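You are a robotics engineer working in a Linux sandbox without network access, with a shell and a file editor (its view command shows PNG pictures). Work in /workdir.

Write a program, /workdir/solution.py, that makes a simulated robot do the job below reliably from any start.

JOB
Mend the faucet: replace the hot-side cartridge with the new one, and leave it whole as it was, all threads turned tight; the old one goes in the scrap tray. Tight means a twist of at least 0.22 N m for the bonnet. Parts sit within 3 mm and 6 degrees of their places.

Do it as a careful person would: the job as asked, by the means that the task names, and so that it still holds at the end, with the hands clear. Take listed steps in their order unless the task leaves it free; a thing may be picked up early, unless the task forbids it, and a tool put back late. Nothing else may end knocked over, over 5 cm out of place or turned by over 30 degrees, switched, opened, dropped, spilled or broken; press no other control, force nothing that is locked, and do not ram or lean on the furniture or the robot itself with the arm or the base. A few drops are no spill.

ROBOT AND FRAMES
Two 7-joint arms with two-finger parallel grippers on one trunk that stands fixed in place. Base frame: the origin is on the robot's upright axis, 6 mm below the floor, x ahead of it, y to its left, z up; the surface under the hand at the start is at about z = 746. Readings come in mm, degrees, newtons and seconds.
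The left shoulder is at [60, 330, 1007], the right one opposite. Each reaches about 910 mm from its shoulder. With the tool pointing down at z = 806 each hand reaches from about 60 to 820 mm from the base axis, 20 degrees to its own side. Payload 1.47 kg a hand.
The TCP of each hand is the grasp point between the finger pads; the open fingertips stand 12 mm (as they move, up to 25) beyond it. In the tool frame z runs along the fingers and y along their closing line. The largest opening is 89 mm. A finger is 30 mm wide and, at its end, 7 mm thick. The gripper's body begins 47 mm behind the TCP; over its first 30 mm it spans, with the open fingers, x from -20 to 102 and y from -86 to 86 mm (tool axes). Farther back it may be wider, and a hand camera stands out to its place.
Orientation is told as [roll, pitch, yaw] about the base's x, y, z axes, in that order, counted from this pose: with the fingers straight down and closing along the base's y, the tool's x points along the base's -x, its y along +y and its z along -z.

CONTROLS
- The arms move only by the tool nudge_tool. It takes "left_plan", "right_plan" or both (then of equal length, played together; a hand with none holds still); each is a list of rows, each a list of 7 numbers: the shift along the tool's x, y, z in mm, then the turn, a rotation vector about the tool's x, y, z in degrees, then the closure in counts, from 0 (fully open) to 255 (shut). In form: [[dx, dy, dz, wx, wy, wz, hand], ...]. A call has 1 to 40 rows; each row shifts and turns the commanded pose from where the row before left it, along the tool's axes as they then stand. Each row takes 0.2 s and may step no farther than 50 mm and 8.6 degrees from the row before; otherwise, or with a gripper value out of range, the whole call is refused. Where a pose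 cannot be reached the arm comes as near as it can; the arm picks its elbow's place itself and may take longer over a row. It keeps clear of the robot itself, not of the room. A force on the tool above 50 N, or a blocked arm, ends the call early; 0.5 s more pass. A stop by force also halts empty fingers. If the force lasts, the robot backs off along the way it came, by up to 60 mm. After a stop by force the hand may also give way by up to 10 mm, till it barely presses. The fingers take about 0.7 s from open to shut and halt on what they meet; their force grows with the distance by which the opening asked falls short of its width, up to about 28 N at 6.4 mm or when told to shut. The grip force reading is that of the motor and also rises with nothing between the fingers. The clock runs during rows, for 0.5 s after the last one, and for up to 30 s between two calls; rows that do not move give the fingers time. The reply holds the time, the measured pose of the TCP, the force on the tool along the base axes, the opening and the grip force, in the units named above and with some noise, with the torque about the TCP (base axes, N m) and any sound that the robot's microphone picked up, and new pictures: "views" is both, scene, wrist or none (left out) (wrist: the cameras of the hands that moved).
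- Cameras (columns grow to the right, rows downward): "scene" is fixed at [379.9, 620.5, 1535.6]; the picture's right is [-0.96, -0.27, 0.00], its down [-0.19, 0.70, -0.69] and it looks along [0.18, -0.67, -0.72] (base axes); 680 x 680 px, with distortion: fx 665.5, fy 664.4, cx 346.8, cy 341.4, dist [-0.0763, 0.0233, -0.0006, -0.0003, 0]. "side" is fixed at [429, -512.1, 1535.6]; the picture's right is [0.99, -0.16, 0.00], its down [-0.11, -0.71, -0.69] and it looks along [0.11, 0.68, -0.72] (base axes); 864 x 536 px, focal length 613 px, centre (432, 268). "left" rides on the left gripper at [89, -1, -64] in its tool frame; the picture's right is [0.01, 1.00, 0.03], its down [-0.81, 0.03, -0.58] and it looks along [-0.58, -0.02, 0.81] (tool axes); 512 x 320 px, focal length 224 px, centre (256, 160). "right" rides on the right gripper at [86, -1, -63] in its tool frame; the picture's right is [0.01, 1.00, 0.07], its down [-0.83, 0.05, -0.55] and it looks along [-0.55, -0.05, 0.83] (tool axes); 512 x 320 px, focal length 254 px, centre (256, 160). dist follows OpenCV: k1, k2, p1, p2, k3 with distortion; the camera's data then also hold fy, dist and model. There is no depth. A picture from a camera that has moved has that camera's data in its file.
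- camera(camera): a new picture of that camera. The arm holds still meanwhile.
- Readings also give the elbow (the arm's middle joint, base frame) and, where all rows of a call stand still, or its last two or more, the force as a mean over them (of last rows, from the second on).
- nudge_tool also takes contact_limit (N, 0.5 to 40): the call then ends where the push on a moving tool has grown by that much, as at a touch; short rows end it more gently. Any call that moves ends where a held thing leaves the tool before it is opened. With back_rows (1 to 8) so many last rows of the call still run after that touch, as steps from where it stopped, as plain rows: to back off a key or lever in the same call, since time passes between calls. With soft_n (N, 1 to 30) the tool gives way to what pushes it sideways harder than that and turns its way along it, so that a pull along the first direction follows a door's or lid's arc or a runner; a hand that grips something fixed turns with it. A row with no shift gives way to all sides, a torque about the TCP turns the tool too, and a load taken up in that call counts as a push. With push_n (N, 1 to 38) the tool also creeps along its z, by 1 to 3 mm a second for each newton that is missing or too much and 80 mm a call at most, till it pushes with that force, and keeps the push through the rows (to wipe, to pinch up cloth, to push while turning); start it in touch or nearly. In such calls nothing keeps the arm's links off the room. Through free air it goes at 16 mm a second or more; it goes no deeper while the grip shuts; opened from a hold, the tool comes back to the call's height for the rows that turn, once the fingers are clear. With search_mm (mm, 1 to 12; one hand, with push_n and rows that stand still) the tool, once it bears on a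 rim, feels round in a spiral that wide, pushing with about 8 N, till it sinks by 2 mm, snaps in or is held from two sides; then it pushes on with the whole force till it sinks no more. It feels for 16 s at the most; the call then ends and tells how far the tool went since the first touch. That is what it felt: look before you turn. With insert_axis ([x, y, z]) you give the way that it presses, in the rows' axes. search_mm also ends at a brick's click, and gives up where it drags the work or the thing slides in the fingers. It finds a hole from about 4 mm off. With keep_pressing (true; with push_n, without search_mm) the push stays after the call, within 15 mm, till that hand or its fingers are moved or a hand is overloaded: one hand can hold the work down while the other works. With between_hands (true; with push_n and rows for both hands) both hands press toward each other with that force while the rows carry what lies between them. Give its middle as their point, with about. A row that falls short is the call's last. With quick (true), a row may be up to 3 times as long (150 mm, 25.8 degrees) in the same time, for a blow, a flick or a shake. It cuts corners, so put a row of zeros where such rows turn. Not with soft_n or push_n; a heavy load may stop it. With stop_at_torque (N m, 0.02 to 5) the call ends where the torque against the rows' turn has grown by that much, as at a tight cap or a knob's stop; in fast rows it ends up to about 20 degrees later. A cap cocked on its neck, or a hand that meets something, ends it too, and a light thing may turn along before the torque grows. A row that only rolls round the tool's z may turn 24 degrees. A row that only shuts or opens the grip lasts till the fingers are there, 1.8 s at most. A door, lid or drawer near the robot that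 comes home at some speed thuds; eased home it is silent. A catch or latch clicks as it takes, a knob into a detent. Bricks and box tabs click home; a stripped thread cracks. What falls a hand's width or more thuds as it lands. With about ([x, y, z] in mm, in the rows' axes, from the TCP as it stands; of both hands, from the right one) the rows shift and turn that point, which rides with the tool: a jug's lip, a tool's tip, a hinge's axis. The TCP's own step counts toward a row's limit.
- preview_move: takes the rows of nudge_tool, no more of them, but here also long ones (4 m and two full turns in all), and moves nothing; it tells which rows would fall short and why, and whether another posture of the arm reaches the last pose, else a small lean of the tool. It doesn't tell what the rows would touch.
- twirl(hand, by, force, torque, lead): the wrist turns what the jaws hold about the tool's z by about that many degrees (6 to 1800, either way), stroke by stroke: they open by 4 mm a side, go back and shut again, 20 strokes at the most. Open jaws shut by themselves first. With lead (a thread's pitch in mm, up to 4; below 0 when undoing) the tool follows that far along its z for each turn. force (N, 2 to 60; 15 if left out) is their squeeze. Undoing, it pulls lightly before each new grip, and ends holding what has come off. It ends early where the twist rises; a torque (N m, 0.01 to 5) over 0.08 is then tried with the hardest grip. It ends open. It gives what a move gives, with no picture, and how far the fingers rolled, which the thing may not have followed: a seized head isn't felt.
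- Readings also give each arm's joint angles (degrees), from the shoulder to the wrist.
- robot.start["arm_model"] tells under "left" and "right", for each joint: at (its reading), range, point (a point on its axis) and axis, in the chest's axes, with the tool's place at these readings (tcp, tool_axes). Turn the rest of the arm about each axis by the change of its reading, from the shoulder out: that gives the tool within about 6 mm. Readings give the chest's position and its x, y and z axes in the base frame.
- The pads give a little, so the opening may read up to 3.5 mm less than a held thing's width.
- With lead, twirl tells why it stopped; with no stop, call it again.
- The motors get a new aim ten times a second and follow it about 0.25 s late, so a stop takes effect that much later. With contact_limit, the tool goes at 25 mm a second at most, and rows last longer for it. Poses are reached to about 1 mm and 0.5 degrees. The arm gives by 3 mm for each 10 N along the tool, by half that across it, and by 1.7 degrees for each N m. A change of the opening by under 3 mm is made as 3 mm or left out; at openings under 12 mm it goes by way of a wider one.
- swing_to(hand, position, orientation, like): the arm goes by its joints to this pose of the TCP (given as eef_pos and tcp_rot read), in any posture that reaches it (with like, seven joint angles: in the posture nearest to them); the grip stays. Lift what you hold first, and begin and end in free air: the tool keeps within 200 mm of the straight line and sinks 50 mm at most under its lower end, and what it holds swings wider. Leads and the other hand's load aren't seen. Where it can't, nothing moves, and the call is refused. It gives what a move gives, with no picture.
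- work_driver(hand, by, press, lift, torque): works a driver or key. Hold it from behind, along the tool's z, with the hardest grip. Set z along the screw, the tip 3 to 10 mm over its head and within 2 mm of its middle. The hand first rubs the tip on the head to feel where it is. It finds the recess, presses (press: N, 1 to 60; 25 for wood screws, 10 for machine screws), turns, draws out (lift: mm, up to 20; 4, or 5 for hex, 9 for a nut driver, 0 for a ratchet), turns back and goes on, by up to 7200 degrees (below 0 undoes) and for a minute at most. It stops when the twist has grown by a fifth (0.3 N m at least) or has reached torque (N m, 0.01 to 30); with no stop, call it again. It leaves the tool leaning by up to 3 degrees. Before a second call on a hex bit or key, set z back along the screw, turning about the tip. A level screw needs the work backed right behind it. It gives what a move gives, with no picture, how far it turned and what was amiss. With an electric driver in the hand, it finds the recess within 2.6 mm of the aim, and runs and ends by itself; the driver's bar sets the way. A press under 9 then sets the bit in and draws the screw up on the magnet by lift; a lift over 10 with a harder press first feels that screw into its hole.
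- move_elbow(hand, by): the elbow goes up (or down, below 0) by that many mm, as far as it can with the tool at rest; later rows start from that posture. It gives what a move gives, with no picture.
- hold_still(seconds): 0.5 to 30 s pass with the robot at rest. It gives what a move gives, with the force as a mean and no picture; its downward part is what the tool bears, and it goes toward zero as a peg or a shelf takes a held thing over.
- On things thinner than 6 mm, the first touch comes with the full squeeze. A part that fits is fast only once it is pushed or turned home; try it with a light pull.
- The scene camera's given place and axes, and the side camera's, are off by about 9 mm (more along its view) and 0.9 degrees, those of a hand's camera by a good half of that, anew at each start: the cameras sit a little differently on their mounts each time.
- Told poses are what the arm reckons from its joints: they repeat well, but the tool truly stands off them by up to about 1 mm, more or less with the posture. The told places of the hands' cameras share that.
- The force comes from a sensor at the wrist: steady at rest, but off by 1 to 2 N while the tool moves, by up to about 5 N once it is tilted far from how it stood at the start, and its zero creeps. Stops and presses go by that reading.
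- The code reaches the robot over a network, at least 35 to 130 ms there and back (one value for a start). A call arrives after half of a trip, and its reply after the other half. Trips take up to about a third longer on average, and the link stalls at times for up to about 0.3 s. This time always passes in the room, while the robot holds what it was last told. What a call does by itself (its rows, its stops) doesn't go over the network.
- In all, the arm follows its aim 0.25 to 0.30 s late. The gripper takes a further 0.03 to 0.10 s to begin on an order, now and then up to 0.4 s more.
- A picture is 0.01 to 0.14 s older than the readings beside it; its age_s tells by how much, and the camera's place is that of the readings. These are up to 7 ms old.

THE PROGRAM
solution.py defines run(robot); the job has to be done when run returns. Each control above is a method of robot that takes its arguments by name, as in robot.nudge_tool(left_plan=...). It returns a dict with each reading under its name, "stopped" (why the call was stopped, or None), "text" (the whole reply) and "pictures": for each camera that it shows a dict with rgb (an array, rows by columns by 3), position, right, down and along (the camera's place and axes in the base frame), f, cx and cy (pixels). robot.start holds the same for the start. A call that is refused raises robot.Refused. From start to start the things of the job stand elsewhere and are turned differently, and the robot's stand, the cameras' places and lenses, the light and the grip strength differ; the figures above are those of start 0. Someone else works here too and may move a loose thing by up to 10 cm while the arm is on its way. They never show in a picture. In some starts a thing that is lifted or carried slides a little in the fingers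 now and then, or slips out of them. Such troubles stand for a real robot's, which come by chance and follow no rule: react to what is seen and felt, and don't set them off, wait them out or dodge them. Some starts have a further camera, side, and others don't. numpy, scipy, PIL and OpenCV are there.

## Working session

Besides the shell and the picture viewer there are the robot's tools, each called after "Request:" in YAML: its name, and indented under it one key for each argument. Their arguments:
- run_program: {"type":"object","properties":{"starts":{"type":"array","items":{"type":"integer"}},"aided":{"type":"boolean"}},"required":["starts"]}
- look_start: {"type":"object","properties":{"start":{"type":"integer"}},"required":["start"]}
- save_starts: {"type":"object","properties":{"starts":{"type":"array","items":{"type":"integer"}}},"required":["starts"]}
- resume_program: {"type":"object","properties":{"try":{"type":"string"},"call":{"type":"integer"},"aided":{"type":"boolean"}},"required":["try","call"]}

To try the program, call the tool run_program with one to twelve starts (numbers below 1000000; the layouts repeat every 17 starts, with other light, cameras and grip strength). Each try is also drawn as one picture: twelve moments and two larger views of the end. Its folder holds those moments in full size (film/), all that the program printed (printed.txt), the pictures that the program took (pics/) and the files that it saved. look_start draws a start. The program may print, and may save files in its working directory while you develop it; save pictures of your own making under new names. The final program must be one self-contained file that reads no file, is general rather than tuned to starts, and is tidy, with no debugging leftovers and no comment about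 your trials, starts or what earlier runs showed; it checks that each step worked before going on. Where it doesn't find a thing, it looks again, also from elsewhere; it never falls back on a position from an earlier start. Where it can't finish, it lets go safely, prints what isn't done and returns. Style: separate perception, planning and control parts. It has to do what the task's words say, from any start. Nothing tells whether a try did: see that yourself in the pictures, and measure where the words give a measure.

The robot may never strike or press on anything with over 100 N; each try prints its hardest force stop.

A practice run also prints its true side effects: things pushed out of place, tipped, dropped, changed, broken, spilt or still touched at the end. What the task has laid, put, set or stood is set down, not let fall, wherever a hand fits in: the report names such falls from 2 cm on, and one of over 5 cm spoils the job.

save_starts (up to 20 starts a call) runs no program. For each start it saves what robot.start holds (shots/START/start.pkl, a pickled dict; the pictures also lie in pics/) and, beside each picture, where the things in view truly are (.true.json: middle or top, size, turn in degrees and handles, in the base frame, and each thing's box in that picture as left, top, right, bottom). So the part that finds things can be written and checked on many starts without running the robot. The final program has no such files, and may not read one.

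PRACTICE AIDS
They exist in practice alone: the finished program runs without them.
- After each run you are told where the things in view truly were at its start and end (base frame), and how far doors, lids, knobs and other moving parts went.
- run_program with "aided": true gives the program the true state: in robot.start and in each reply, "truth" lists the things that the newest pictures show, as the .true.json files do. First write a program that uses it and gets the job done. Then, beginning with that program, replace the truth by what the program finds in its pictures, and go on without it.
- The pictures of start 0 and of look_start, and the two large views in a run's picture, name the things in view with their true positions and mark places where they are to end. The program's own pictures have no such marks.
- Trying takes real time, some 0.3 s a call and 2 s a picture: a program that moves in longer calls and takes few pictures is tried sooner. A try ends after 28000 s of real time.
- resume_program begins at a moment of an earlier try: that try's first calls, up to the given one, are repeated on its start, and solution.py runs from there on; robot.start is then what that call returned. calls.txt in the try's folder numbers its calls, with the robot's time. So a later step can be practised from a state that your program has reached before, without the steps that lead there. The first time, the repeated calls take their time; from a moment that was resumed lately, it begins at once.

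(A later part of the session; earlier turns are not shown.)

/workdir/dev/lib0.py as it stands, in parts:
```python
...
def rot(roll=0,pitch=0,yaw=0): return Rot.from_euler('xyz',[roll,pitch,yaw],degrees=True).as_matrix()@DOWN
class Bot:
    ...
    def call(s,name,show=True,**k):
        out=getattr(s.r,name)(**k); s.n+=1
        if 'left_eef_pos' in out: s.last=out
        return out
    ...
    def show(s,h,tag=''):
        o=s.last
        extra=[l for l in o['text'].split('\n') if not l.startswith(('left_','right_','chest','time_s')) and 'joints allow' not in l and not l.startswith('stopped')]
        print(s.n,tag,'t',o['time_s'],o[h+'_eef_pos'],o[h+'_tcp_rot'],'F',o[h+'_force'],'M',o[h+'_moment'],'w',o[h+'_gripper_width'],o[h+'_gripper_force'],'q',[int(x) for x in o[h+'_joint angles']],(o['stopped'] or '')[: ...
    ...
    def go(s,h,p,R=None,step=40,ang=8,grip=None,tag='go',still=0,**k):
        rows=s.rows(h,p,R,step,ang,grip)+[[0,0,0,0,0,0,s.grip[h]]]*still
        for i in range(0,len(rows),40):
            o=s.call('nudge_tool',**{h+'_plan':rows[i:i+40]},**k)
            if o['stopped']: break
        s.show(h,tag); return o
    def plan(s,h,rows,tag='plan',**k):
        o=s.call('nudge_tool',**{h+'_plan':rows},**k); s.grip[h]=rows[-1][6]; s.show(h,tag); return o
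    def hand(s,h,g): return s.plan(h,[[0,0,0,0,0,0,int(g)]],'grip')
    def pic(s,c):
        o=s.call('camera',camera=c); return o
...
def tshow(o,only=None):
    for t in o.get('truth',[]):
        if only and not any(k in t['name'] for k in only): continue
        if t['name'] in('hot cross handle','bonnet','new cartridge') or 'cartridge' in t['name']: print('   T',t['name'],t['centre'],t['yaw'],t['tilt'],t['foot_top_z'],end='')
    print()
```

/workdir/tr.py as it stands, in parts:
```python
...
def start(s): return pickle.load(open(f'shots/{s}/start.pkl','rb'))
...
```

View /workdir/my/m.png

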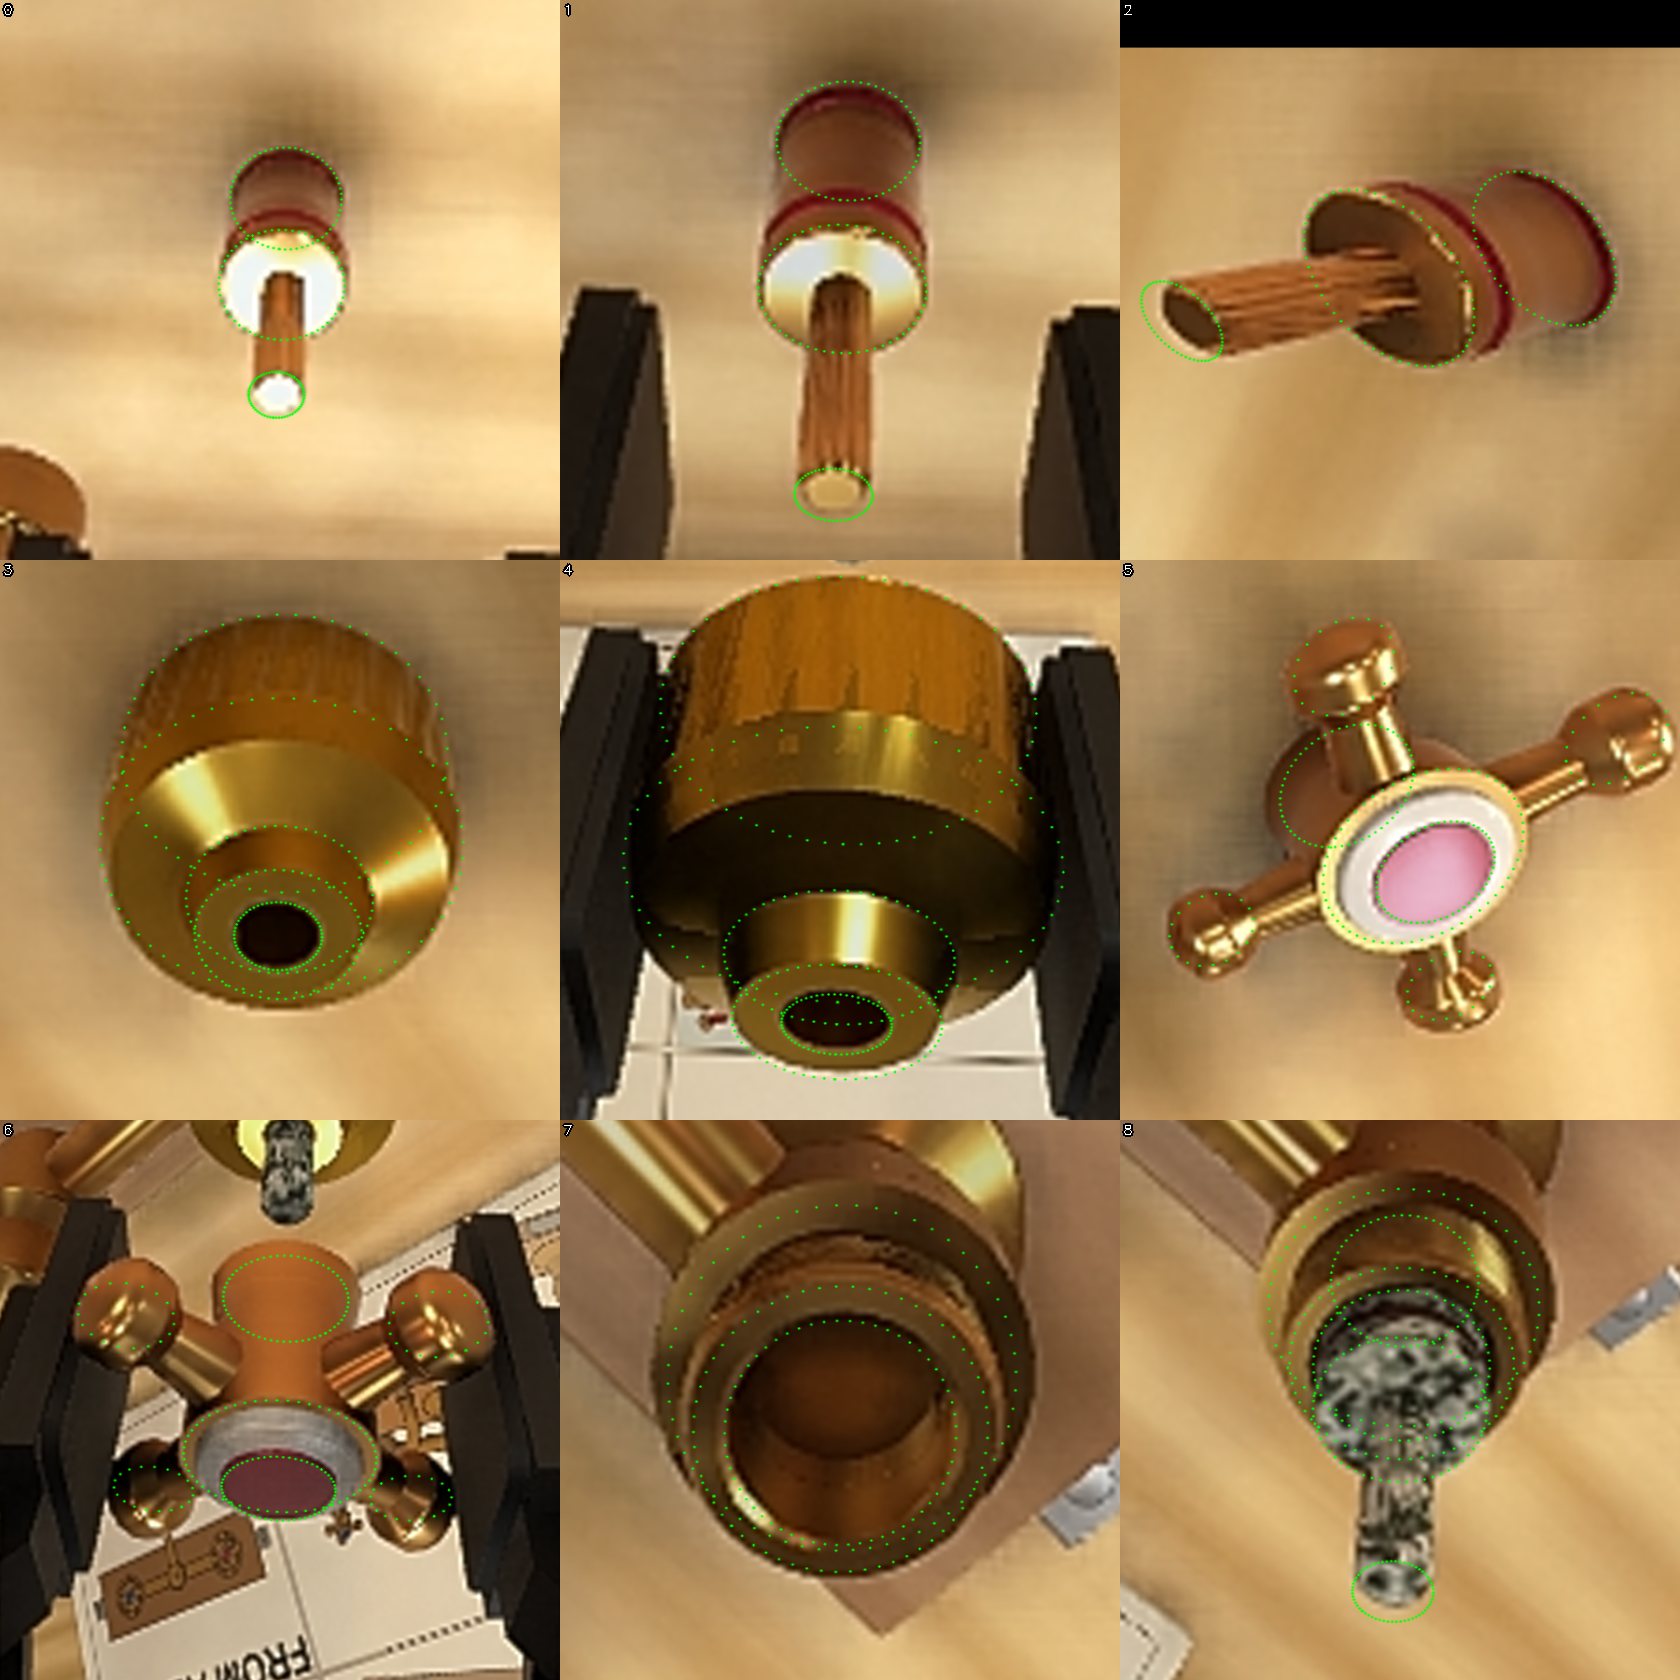

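```bash
cd /workdir && cat > dev/e5.py <<'E'
def run(robot):
    b=Bot(robot); L='left'; b.grip[L]=150
    H=np.array([633.3,226.3,0.]); C=np.array([480.5,279.3,0])
    b.go(L,[430,150,850]); b.go(L,[430,280,900]); b.go(L,C+[0,0,870],rot(yaw=138));b.go(L,C+[0,0,812],step=15)
    b.hand(L,255); b.hand(L,170); b.go(L,C+[0,0,812],rot(yaw=48)); b.hand(L,255)
    b.go(L,C+[0,0,970]); b.go(L,H+[0,0,950],still=2); tshow(b.pic(L),['side'])
    for off in ([1,0],[0,2],[-3,0],[0,0]):
        b.go(L,H+[*off,942],rot(yaw=48),step=10,still=1,tag='up')
        b.go(L,H+[*off,900],rot(yaw=48),step=3,contact_limit=6,tag='IN'+str(off))
    b.plan(L,[[0,0,0,0,0,0,255]]*6,push_n=10);tshow(b.pic(L),['side'])
    b.hand(L,100); b.go(L,H+[0,0,970],grip=30);tshow(b.pic(L),['side'])
    B=np.array([600,379.5,0])
    b.go(L,B+[0,0,900],rot(yaw=138));b.go(L,B+[0,0,773],step=15); b.hand(L,255); b.hand(L,70); b.go(L,B+[0,0,773],rot(yaw=228)); b.hand(L,255)
    b.go(L,B+[0,0,970]); b.go(L,H+[0,0,960],still=2); tshow(b.pic(L),['bonnet'])
    for off in ([1,0],[0,2],[-3,0],[0,0]):
        b.go(L,H+[*off,925],rot(yaw=228),step=10,still=1,tag='up')
        b.go(L,H+[*off,880],rot(yaw=228),step=3,contact_limit=6,tag='IN'+str(off))
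    b.plan(L,[[0,0,0,0,0,0,255]]*6,push_n=5);tshow(b.pic(L),['bonnet'])
    for i in range(5):
        o=b.call('twirl',hand=L,by=360,lead=2.1,force=20,torque=0.3); b.show(L,'twirl'); tshow(b.pic(L),['bonnet'])
        if o['stopped']: break
    print(o['text'][-400:])
E
cat dev/lib0.py dev/e5.py > solution.py; tail -2 runs/005_start0/calls.txt
```

```text
70 172.3 s camera
71 172.4 s camera
```

Request:
resume_program:
  try: "005_start0"
  call: 67
  aided: true

```text
start 0: the program ran to its end; ended at 379 s after 53 calls; force stops 0; side effects: the hand isn't clear of tap bonnet hot; picture: runs/007_start0/film.png
truly, at the start (base frame, mm): new cartridge middle [479.0, 150.0, 782.0], turned 15.0 degrees; bonnet middle [634.0, 226.0, 876.0], turned -137.0 degrees; hot cross handle middle [634.0, 226.0, 912.0], turned -87.0 degrees; bonnet middle [646.0, 14.0, 874.0], turned -87.0 degrees; cold cross handle middle [646.0, 14.0, 912.0], turned -87.0 degrees; scrap dish top [540.0, -120.0, 750.0], turned -70.0 degrees; scrap tray middle [540.0, -120.0, 758.0], turned -70.0 degrees
truly, at the end (base frame, mm): new cartridge middle [479.0, 150.0, 782.0], turned 15.0 degrees; bonnet middle [634.0, 226.0, 880.0], turned 99.0 degrees; hot cross handle middle [520.0, 380.0, 761.0], turned -87.0 degrees; bonnet middle [646.0, 14.0, 874.0], turned -87.0 degrees; cold cross handle middle [646.0, 14.0, 912.0], turned -87.0 degrees; hot-side cartridge middle [634.0, 225.0, 879.0], turned 106.0 degrees; scrap dish top [540.0, -120.0, 750.0], turned -70.0 degrees; faucet leaflet middle [890.0, 109.0, 876.0], turned -89.0 degrees; scrap tray middle [540.0, -120.0, 758.0], turned -70.0 degrees
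92, 7, 64, 53] stopped in row 5 (left hand): the held thing left the tool; the commanded pose is now the measured one []
41 IN[0, 0] t 242.9 [633.2, 226.0, 926.9] [-0.1, -0.1, -131.9] F [2.7, -0.1, -0.1] M [0.07, -0.05, 0.02] w 7.9 28.1 q [24, 24, -16, 92, 7, 64, 53] stopped in row 4 (left hand): the force on the tool changed by as much as was asked; the commanded pose now li []
42 plan t 244.8 [633.2, 226.0, 926.9] [-0.1, -0.1, -131.9] F [1.6, 0.4, 3.9] M [0.09, 0.03, 0.01] w 7.9 27.8 q [24, 24, -16, 92, 7, 64, 53]  []
   T bonnet [634.0, 226.0, 880.0] 93.0 0 [861.0, 899.0]   T bonnet [646.0, 14.0, 874.0] -87.0 0 [855.0, 893.0]
44 twirl t 264.1 [633.7, 225.5, 926.1] [0.3, 0.0, 48.1] F [0.3, -0.5, 0.0] M [0.1, 0.07, 0.03] w 14.4 0.2 q [-1, 24, 14, 92, -6, 64, -117]  ['fingers rolled: 360.0', 'strokes: 3']
   T bonnet [634.0, 226.0, 880.0] 93.0 0 [861.0, 899.0]   T bonnet [646.0, 14.0, 874.0] -87.0 0 [855.0, 893.0]
46 twirl t 290.7 [634.2, 225.7, 925.6] [0.5, 0.2, 48.4] F [0.5, -0.6, 0.2] M [0.12, 0.1, 0.02] w 14.4 0.0 q [-3, 25, 17, 91, -8, 65, -116]  ['fingers rolled: 360.0', 'strokes: 3']
   T bonnet [634.0, 226.0, 880.0] 93.0 0 [861.0, 899.0]   T bonnet [646.0, 14.0, 874.0] -87.0 0 [855.0, 893.0]
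48 twirl t 317.4 [635.2, 224.9, 925.3] [0.6, -0.1, 48.3] F [0.2, -0.3, 0.0] M [0.06, 0.06, 0.03] w 14.4 0.2 q [-5, 25, 19, 91, -9, 65, -115]  ['fingers rolled: 360.0', 'strokes: 3']
   T bonnet [634.0, 226.0, 880.0] 93.0 0 [861.0, 899.0]   T bonnet [646.0, 14.0, 874.0] -87.0 0 [855.0, 893.0]
50 twirl t 343.5 [633.6, 225.4, 924.4] [0.9, 0.0, 48.3] F [0.3, -0.5, 0.3] M [0.08, 0.05, 0.03] w 14.4 0.0 q [-6, 25, 20, 91, -10, 65, -115]  ['fingers rolled: 360.0', 'strokes: 3']
   T bonnet [634.0, 226.0, 880.0] 94.0 0 [861.0, 899.0]   T bonnet [646.0, 14.0, 874.0] -87.0 0 [855.0, 893.0]
52 twirl t 379.1 [634.0, 225.5, 924.3] [0.7, -0.4, 48.2] F [0.4, -0.4, 0.1] M [0.07, 0.07, 0.02] w 14.4 0.1 q [-6, 25, 21, 91, -10, 65, -114]  ['fingers rolled: 360.0', 'strokes: 5']
   T bonnet [634.0, 226.0, 880.0] 99.0 0 [861.0, 899.0]   T bonnet [646.0, 14.0, 874.0] -87.0 0 [855.0, 893.0]
.0, 0.0, 0.0]
right_force: [0.3, 0.2, 0.0]
right_mean force: [0.13, 0.24, 0.07]
right_moment: [-0.02, 0.03, 0.0]
right_gripper_width: 88.8
right_gripper_force: 0.1
right_joint angles: [49.3, -16.7, -11.6, 104.5, -3.3, 91.8, -142.0]
right_elbow: [45.0, -363.1, 1302.1]
chest position: [-0.1, 0.2, 1007.0]
chest axes: [[1.0, 0.0, 0.0], [0.0, 1.0, 0.0], [0.0, 0.0, 1.0]]
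fingers rolled: 360.0
strokes: 5
```

```bash
cd /workdir && d=$(ls -d runs/*|tail -1); echo $d; cat $d/printed.txt | sed 's/ q \[[^]]*\]//; s/(left hand): the force.*l \[/ [/' | cut -c1-200 | grep -v " go " | head -32
```

```text
runs/007_start0
5 grip t 178.8 [480.4, 279.2, 811.9] [0.1, 0.0, 137.8] F [0.2, 0.1, 0.2] M [0.04, 0.02, 0.01] w 7.9 27.5  []
6 grip t 179.8 [480.4, 279.2, 811.9] [0.1, 0.0, 137.8] F [0.0, -0.2, 0.2] M [0.04, 0.02, 0.0] w 29.3 0.1  []
8 grip t 184.1 [480.4, 279.3, 812.0] [0.0, 0.0, 48.1] F [-0.1, 0.3, 0.1] M [0.0, 0.03, 0.01] w 7.9 27.9  []
   T hot-side cartridge [634.0, 225.0, 920.0] -88.0 0 [885.0, 956.0]
12 up t 188.7 [634.3, 226.1, 942.3] [0.0, 0.0, 48.1] F [0.2, -0.2, -1.0] M [0.04, 0.06, 0.0] w 7.9 28.3  []
13 IN[1, 0] t 190.6 [634.4, 225.9, 929.7] [0.0, 0.0, 48.1] F [0.0, -0.3, 0.4] M [0.05, 0.03, 0.0] w 7.9 27.9 stopped in row 7 (left hand): the force on the tool changed by as much as was asked; the co
14 up t 191.9 [633.2, 228.6, 942.0] [-0.1, -0.1, 47.6] F [0.2, -0.1, -0.9] M [0.04, 0.05, 0.02] w 7.9 27.7  []
15 IN[0, 2] t 195.4 [633.5, 227.4, 908.8] [0.0, -0.1, 48.0] F [1.0, -3.2, 0.2] M [-0.02, 0.04, 0.02] w 7.9 28.2 stopped in row 15  []
16 up t 197.1 [630.4, 228.1, 941.6] [0.2, 0.2, 48.1] F [0.3, -0.5, -0.8] M [0.08, 0.05, 0.02] w 7.9 27.9  []
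17 IN[-3, 0] t 198.9 [631.1, 226.7, 929.7] [-0.5, 0.0, 48.0] F [3.4, -2.0, -3.6] M [0.02, -0.12, 0.03] w 7.9 27.6 stopped in row 6 (left hand): the force on the tool changed by as much as was asked; t
18 up t 200.2 [632.0, 226.5, 943.5] [0.5, 0.2, 48.0] F [0.4, -0.4, -1.1] M [0.08, 0.08, 0.01] w 7.9 28.3  []
19 IN[0, 0] t 203.2 [633.6, 226.8, 915.9] [0.1, 0.0, 48.0] F [1.4, -1.4, -0.4] M [0.02, 0.07, 0.03] w 7.9 28.5 stopped in row 12  []
20 plan t 205.1 [633.6, 226.8, 915.9] [0.1, 0.0, 48.0] F [-2.9, -1.1, 9.0] M [0.06, 0.25, 0.03] w 7.9 27.9  []
   T hot-side cartridge [634.0, 226.0, 885.0] -89.0 1 [850.0, 921.0]
22 grip t 206.8 [633.7, 227.2, 915.7] [0.1, 0.0, 48.0] F [0.2, -0.5, 0.2] M [0.08, 0.06, 0.03] w 54.0 0.1  []
   T hot-side cartridge [634.0, 226.0, 885.0] -89.0 1 [850.0, 921.0]
27 grip t 215.2 [599.9, 379.8, 773.4] [0.2, -0.2, 138.2] F [0.4, -0.4, -0.2] M [0.07, 0.08, 0.02] w 44.9 28.1  []
28 grip t 216.2 [599.9, 379.8, 773.4] [0.2, -0.2, 138.2] F [0.2, -0.3, -0.2] M [0.06, 0.04, 0.02] w 64.1 0.1  []
30 grip t 220.8 [600.3, 379.9, 773.2] [0.2, 0.0, -132.1] F [0.2, -0.3, 0.2] M [0.08, 0.09, 0.01] w 44.9 27.6  []
   T bonnet [633.0, 224.0, 951.0] 105.0 0 [932.0, 970.0]   T bonnet [646.0, 14.0, 874.0] -87.0 0 [855.0, 893.0]
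34 up t 226.2 [633.9, 226.7, 924.9] [-0.2, 0.3, -132.1] F [0.2, -0.5, -1.8] M [0.08, 0.04, 0.03] w 44.9 28.2  []
35 IN[1, 0] t 229.4 [633.9, 226.8, 888.9] [-0.2, 0.0, -132.1] F [2.3, -1.0, -4.1] M [0.21, 0.22, 0.03] w 44.4 26.9 stopped in row 13  []
36 up t 231.1 [634.0, 228.2, 926.9] [0.2, 0.0, -132.1] F [0.6, -0.3, -2.0] M [0.07, 0.09, 0.03] w 44.4 26.9  []
37 IN[0, 2] t 234.8 [634.1, 227.2, 889.1] [0.1, 0.0, -131.6] F [0.3, -0.8, -0.1] M [0.06, 0.09, 0.02] w 44.4 27.4 stopped in row 16  []
38 up t 236.4 [629.5, 227.3, 925.0] [0.0, 0.0, -132.1] F [0.2, -0.2, -1.6] M [0.04, 0.05, 0.03] w 44.4 26.7  []
39 IN[-3, 0] t 239.9 [632.8, 226.1, 890.4] [0.3, 0.3, -132.0] F [6.8, -1.8, -4.5] M [0.16, 0.05, 0.06] w 43.7 24.0 stopped in row 14  []
40 up t 241.7 [631.6, 225.7, 927.3] [-0.2, -0.3, -132.1] F [-0.7, -0.4, 0.0] M [-0.02, 0.11, -0.01] w 7.9 27.9 stopped in row 5 (left hand): the held thing left the tool; the commanded pose is now the
41 IN[0, 0] t 242.9 [633.2, 226.0, 926.9] [-0.1, -0.1, -131.9] F [2.7, -0.1, -0.1] M [0.07, -0.05, 0.02] w 7.9 28.1 stopped in row 4 (left hand): the force on the tool changed by as much as was asked;
42 plan t 244.8 [633.2, 226.0, 926.9] [-0.1, -0.1, -131.9] F [1.6, 0.4, 3.9] M [0.09, 0.03, 0.01] w 7.9 27.8  []
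   T bonnet [634.0, 226.0, 880.0] 93.0 0 [861.0, 899.0]   T bonnet [646.0, 14.0, 874.0] -87.0 0 [855.0, 893.0]
44 twirl t 264.1 [633.7, 225.5, 926.1] [0.3, 0.0, 48.1] F [0.3, -0.5, 0.0] M [0.1, 0.07, 0.03] w 14.4 0.2  ['fingers rolled: 360.0', 'strokes: 3']
   T bonnet [634.0, 226.0, 880.0] 93.0 0 [861.0, 899.0]   T bonnet [646.0, 14.0, 874.0] -87.0 0 [855.0, 893.0]
```

```bash
cd /workdir && mkdir -p src && cat > src/a_geometry.py <<'E'
"""Replace the hot-side cartridge of a bridge faucet with a two-armed robot.

The file has five parts: geometry, perception, planning, control and the job itself.
Lengths are in mm, angles in degrees, and places in the robot's base frame.
"""
from dataclasses import dataclass, field, replace

import cv2
import numpy as np
from scipy import ndimage
from scipy.optimize import least_squares
from scipy.spatial import cKDTree
from scipy.spatial.transform import Rotation

# ======================================================================================
# Geometry
# ======================================================================================

UP = np.array([0.0, 0.0, 1.0])
TOOL_DOWN = np.diag([-1.0, 1.0, -1.0])


class Trouble(Exception):
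    """A step that could not be done."""


def unit(vector):
    return vector / np.maximum(np.linalg.norm(vector, axis=-1, keepdims=True), 1e-9)


def turn(vector):
    """The rotation matrix of a rotation vector."""
    return Rotation.from_rotvec(vector, degrees=True).as_matrix()


def turn_vector(matrix):
    return Rotation.from_matrix(matrix).as_rotvec(degrees=True)


def swing(source, target):
    """The shortest rotation vector that takes one direction to another."""
    normal = np.cross(source, target)
    return unit(normal) * np.degrees(np.arctan2(np.linalg.norm(normal), source @ target))


def level(angle):
    """Horizontal unit vectors at the given bearings."""
    angle = np.radians(angle)
    return np.stack([np.cos(angle), np.sin(angle), np.zeros_like(angle)], axis=-1)


def bearing(vector):
    return np.degrees(np.arctan2(vector[1], vector[0]))


def at_height(point, z):
    return np.array([point[0], point[1], z])


def apart(first, second):
    """Horizontal distance."""
    return np.linalg.norm((first - second)[..., :2], axis=-1)


@dataclass
class Pose:
    place: np.ndarray
    axes: np.ndarray = field(default_factory=lambda: np.eye(3))

    @property
    def z(self):
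        return self.axes[:, 2]

    def apply(self, points):
        return np.asarray(points, float) @ self.axes.T + self.place

    def local(self, points):
        return (points - self.place) @ self.axes

    def inverse(self):
        return Pose(-self.place @ self.axes, self.axes.T)

    def shifted(self, shift):
        return Pose(self.place + shift, self.axes)

    def __matmul__(self, other):
        return Pose(self.apply(other.place), self.axes @ other.axes)


def tool_pose(place, yaw, lean=0.0):
    """Fingers down, turned by yaw; a positive lean about the closing line lifts the camera."""
    return Pose(np.asarray(place, float), turn(UP * yaw) @ turn([0, lean, 0]) @ TOOL_DOWN)


E
cat > dev/probe.py <<'E'
import pickle
class Arm:
    def __init__(s,rig,side):
        s.rig,s.side=rig,side; s.sign=1 if side=='left' else -1; s.shoulder=np.array([60,330*s.sign,1007.]); s.closure=0; s.aim=s.pose
    def read(s,n): return np.array(s.rig.last[f'{s.side}_{n}'],float)
    @property
    def pose(s): return Pose(s.read('eef_pos'),Rotation.from_euler('xyz',s.read('tcp_rot'),degrees=True).as_matrix()@TOOL_DOWN)
    def split(s,pose):
        lean=swing(-UP,pose.z); yaw=bearing(-(turn(-lean)@pose.axes)[:,0]); head=bearing(pose.place-s.shoulder)
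        return np.r_[pose.place,lean,head+s.sign*((s.sign*(yaw-head)+15)%360-15)]
    def move(s,goal,step=35,still=0,tag='',**k):
        a,b=s.split(s.aim),s.split(goal); d=b-a
        n=int(max(1,np.ceil(np.linalg.norm(d[:3])/step),np.ceil(np.linalg.norm(d[3:])/7.5)))
        rows=[];prev=s.aim
        for v in np.linspace(a,b,n+1)[1:]:
            p=Pose(v[:3],turn(v[3:6])@turn(UP*v[6])@TOOL_DOWN); r=prev.inverse()@p; rows.append([*r.place,*turn_vector(r.axes)]); prev=p
        rows+=[[0]*6]*still; s.aim=goal
        for i in range(0,len(rows),40):
            o=s.play(rows[i:i+40],tag,**k)
            if o['stopped']: break
        return o
    def play(s,rows,tag='',**k):
        o=s.rig.last=s.rig.r.nudge_tool(**{s.side+'_plan':[[*map(float,r),s.closure] for r in rows]},**k)
        extra=[l[:130] for l in o['text'].split('\n') if not l.startswith(('left_','right_','chest','time_s')) and 'joints allow' not in l]
        if tag or extra: print(tag,o['time_s'],s.read('eef_pos'),'err',(s.pose.place-s.aim.place).round(1),'F',s.read('force'),'w',s.read('gripper_width'),extra)
        if o['stopped'] or 'out of reach' in o['text'] or 'push_n' in k: s.aim=s.pose
        return o
    def grip(s,c): s.closure=c; return s.play([[0]*6],'grip' if c==255 else '')
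class Rig: pass
def run(robot):
    g=Rig(); g.r=robot; g.last=robot.start; L=Arm(g,'left'); R=Arm(g,'right'); rec=[]
    T={t['name']:t for t in robot.start['truth']}
    def snap(a,tag):
        o=robot.camera(camera=a.side); T.update({t['name']:t for t in o['truth']})
        rec.append(dict(tag=tag,cam=a.side,pic=o['pictures'][a.side],pose=(a.pose.place,a.pose.axes),w=float(a.read('gripper_width')),truth=o['truth']))
        t=T['hot cross handle']
        if tag[0]=='h': print('   ',tag,t['centre'],t['yaw'],t['tilt'],'inhand',a.pose.local(np.array(t['centre'])).round(1),'new',T['new cartridge']['centre'],'tray',T['scrap dish']['top'])
    hot=at_height(T['hot cross handle']['centre'],T['hot cross handle']['foot_top_z'][1]); cold=at_height(T['cold cross handle']['centre'],hot[2])
    s=apart(hot,cold)/212; yaw=bearing(hot-cold)-90; mid=(hot+cold)/2; table=hot[2]-180*s
    R.move(tool_pose([470,mid[1]-230,1130],15,20),still=1); snap(R,'over')
    R.move(tool_pose([330,-380,1130],-30))
    L.move(tool_pose([470,mid[1]+100,1130],10,20),still=1); snap(L,'over')
    L.move(tool_pose(mid+[-70,20,130],yaw+10,0),still=2); snap(L,'cal')
    L.move(tool_pose(mid+[0,0,110],yaw+180,30),still=2); snap(L,'cal')
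    for y in(270,160,45):
        L.move(tool_pose(hot+UP*30,yaw+y),still=2,tag='cal'); snap(L,'cal')
    G=tool_pose(hot-UP*5,yaw+45)
    spots=[hot+v for v in ([-60,160,0],[-130,70,0],[-200,160,0])]
    spot=max(spots,key=lambda p:min(apart(p,np.array(T['new cartridge']['centre'])),130))
    for cyc in range(2):
        L.grip(30);L.move(G,step=15); L.grip(255); L.move(G.shifted(UP*35),step=5,tag='pull'); snap(L,'h off')
        L.move(tool_pose(at_height(spot,hot[2]+30),yaw+45)); L.move(tool_pose(at_height(spot,table+45),yaw+45),tag='low'); snap(L,'h low')
        if L.read('gripper_width')<10: break
        L.move(L.aim.shifted(-UP*35),step=3,contact_limit=4,tag='set'); z=L.pose.place[2]; L.grip(30); L.move(L.aim.shifted(UP*180)); L.move(G.shifted(UP*40))
        L.move(tool_pose(at_height(spot,hot[2]+30),yaw+45));L.move(tool_pose(at_height(spot,table+80),yaw+45),still=1); snap(L,'h parked')
        L.move(tool_pose(at_height(T['hot cross handle']['centre'],z),yaw+45),step=15,contact_limit=8); L.grip(255); snap(L,'h gripped')
        L.move(tool_pose(at_height(spot,hot[2]+30),yaw+45)); L.move(G.shifted(UP*35)); L.move(G.shifted(UP*22),still=2,tag='over'); snap(L,'h over')
        if L.read('gripper_width')<10: break
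        L.play([[0]*6]*10,'search',push_n=25,search_mm=4); snap(L,'h on')
        L.grip(30); L.move(G.shifted(UP*40))
    pickle.dump(rec,open('rec.pkl','wb'))
E
cat src/a_geometry.py dev/probe.py > solution.py
```

```text
(no output)
```

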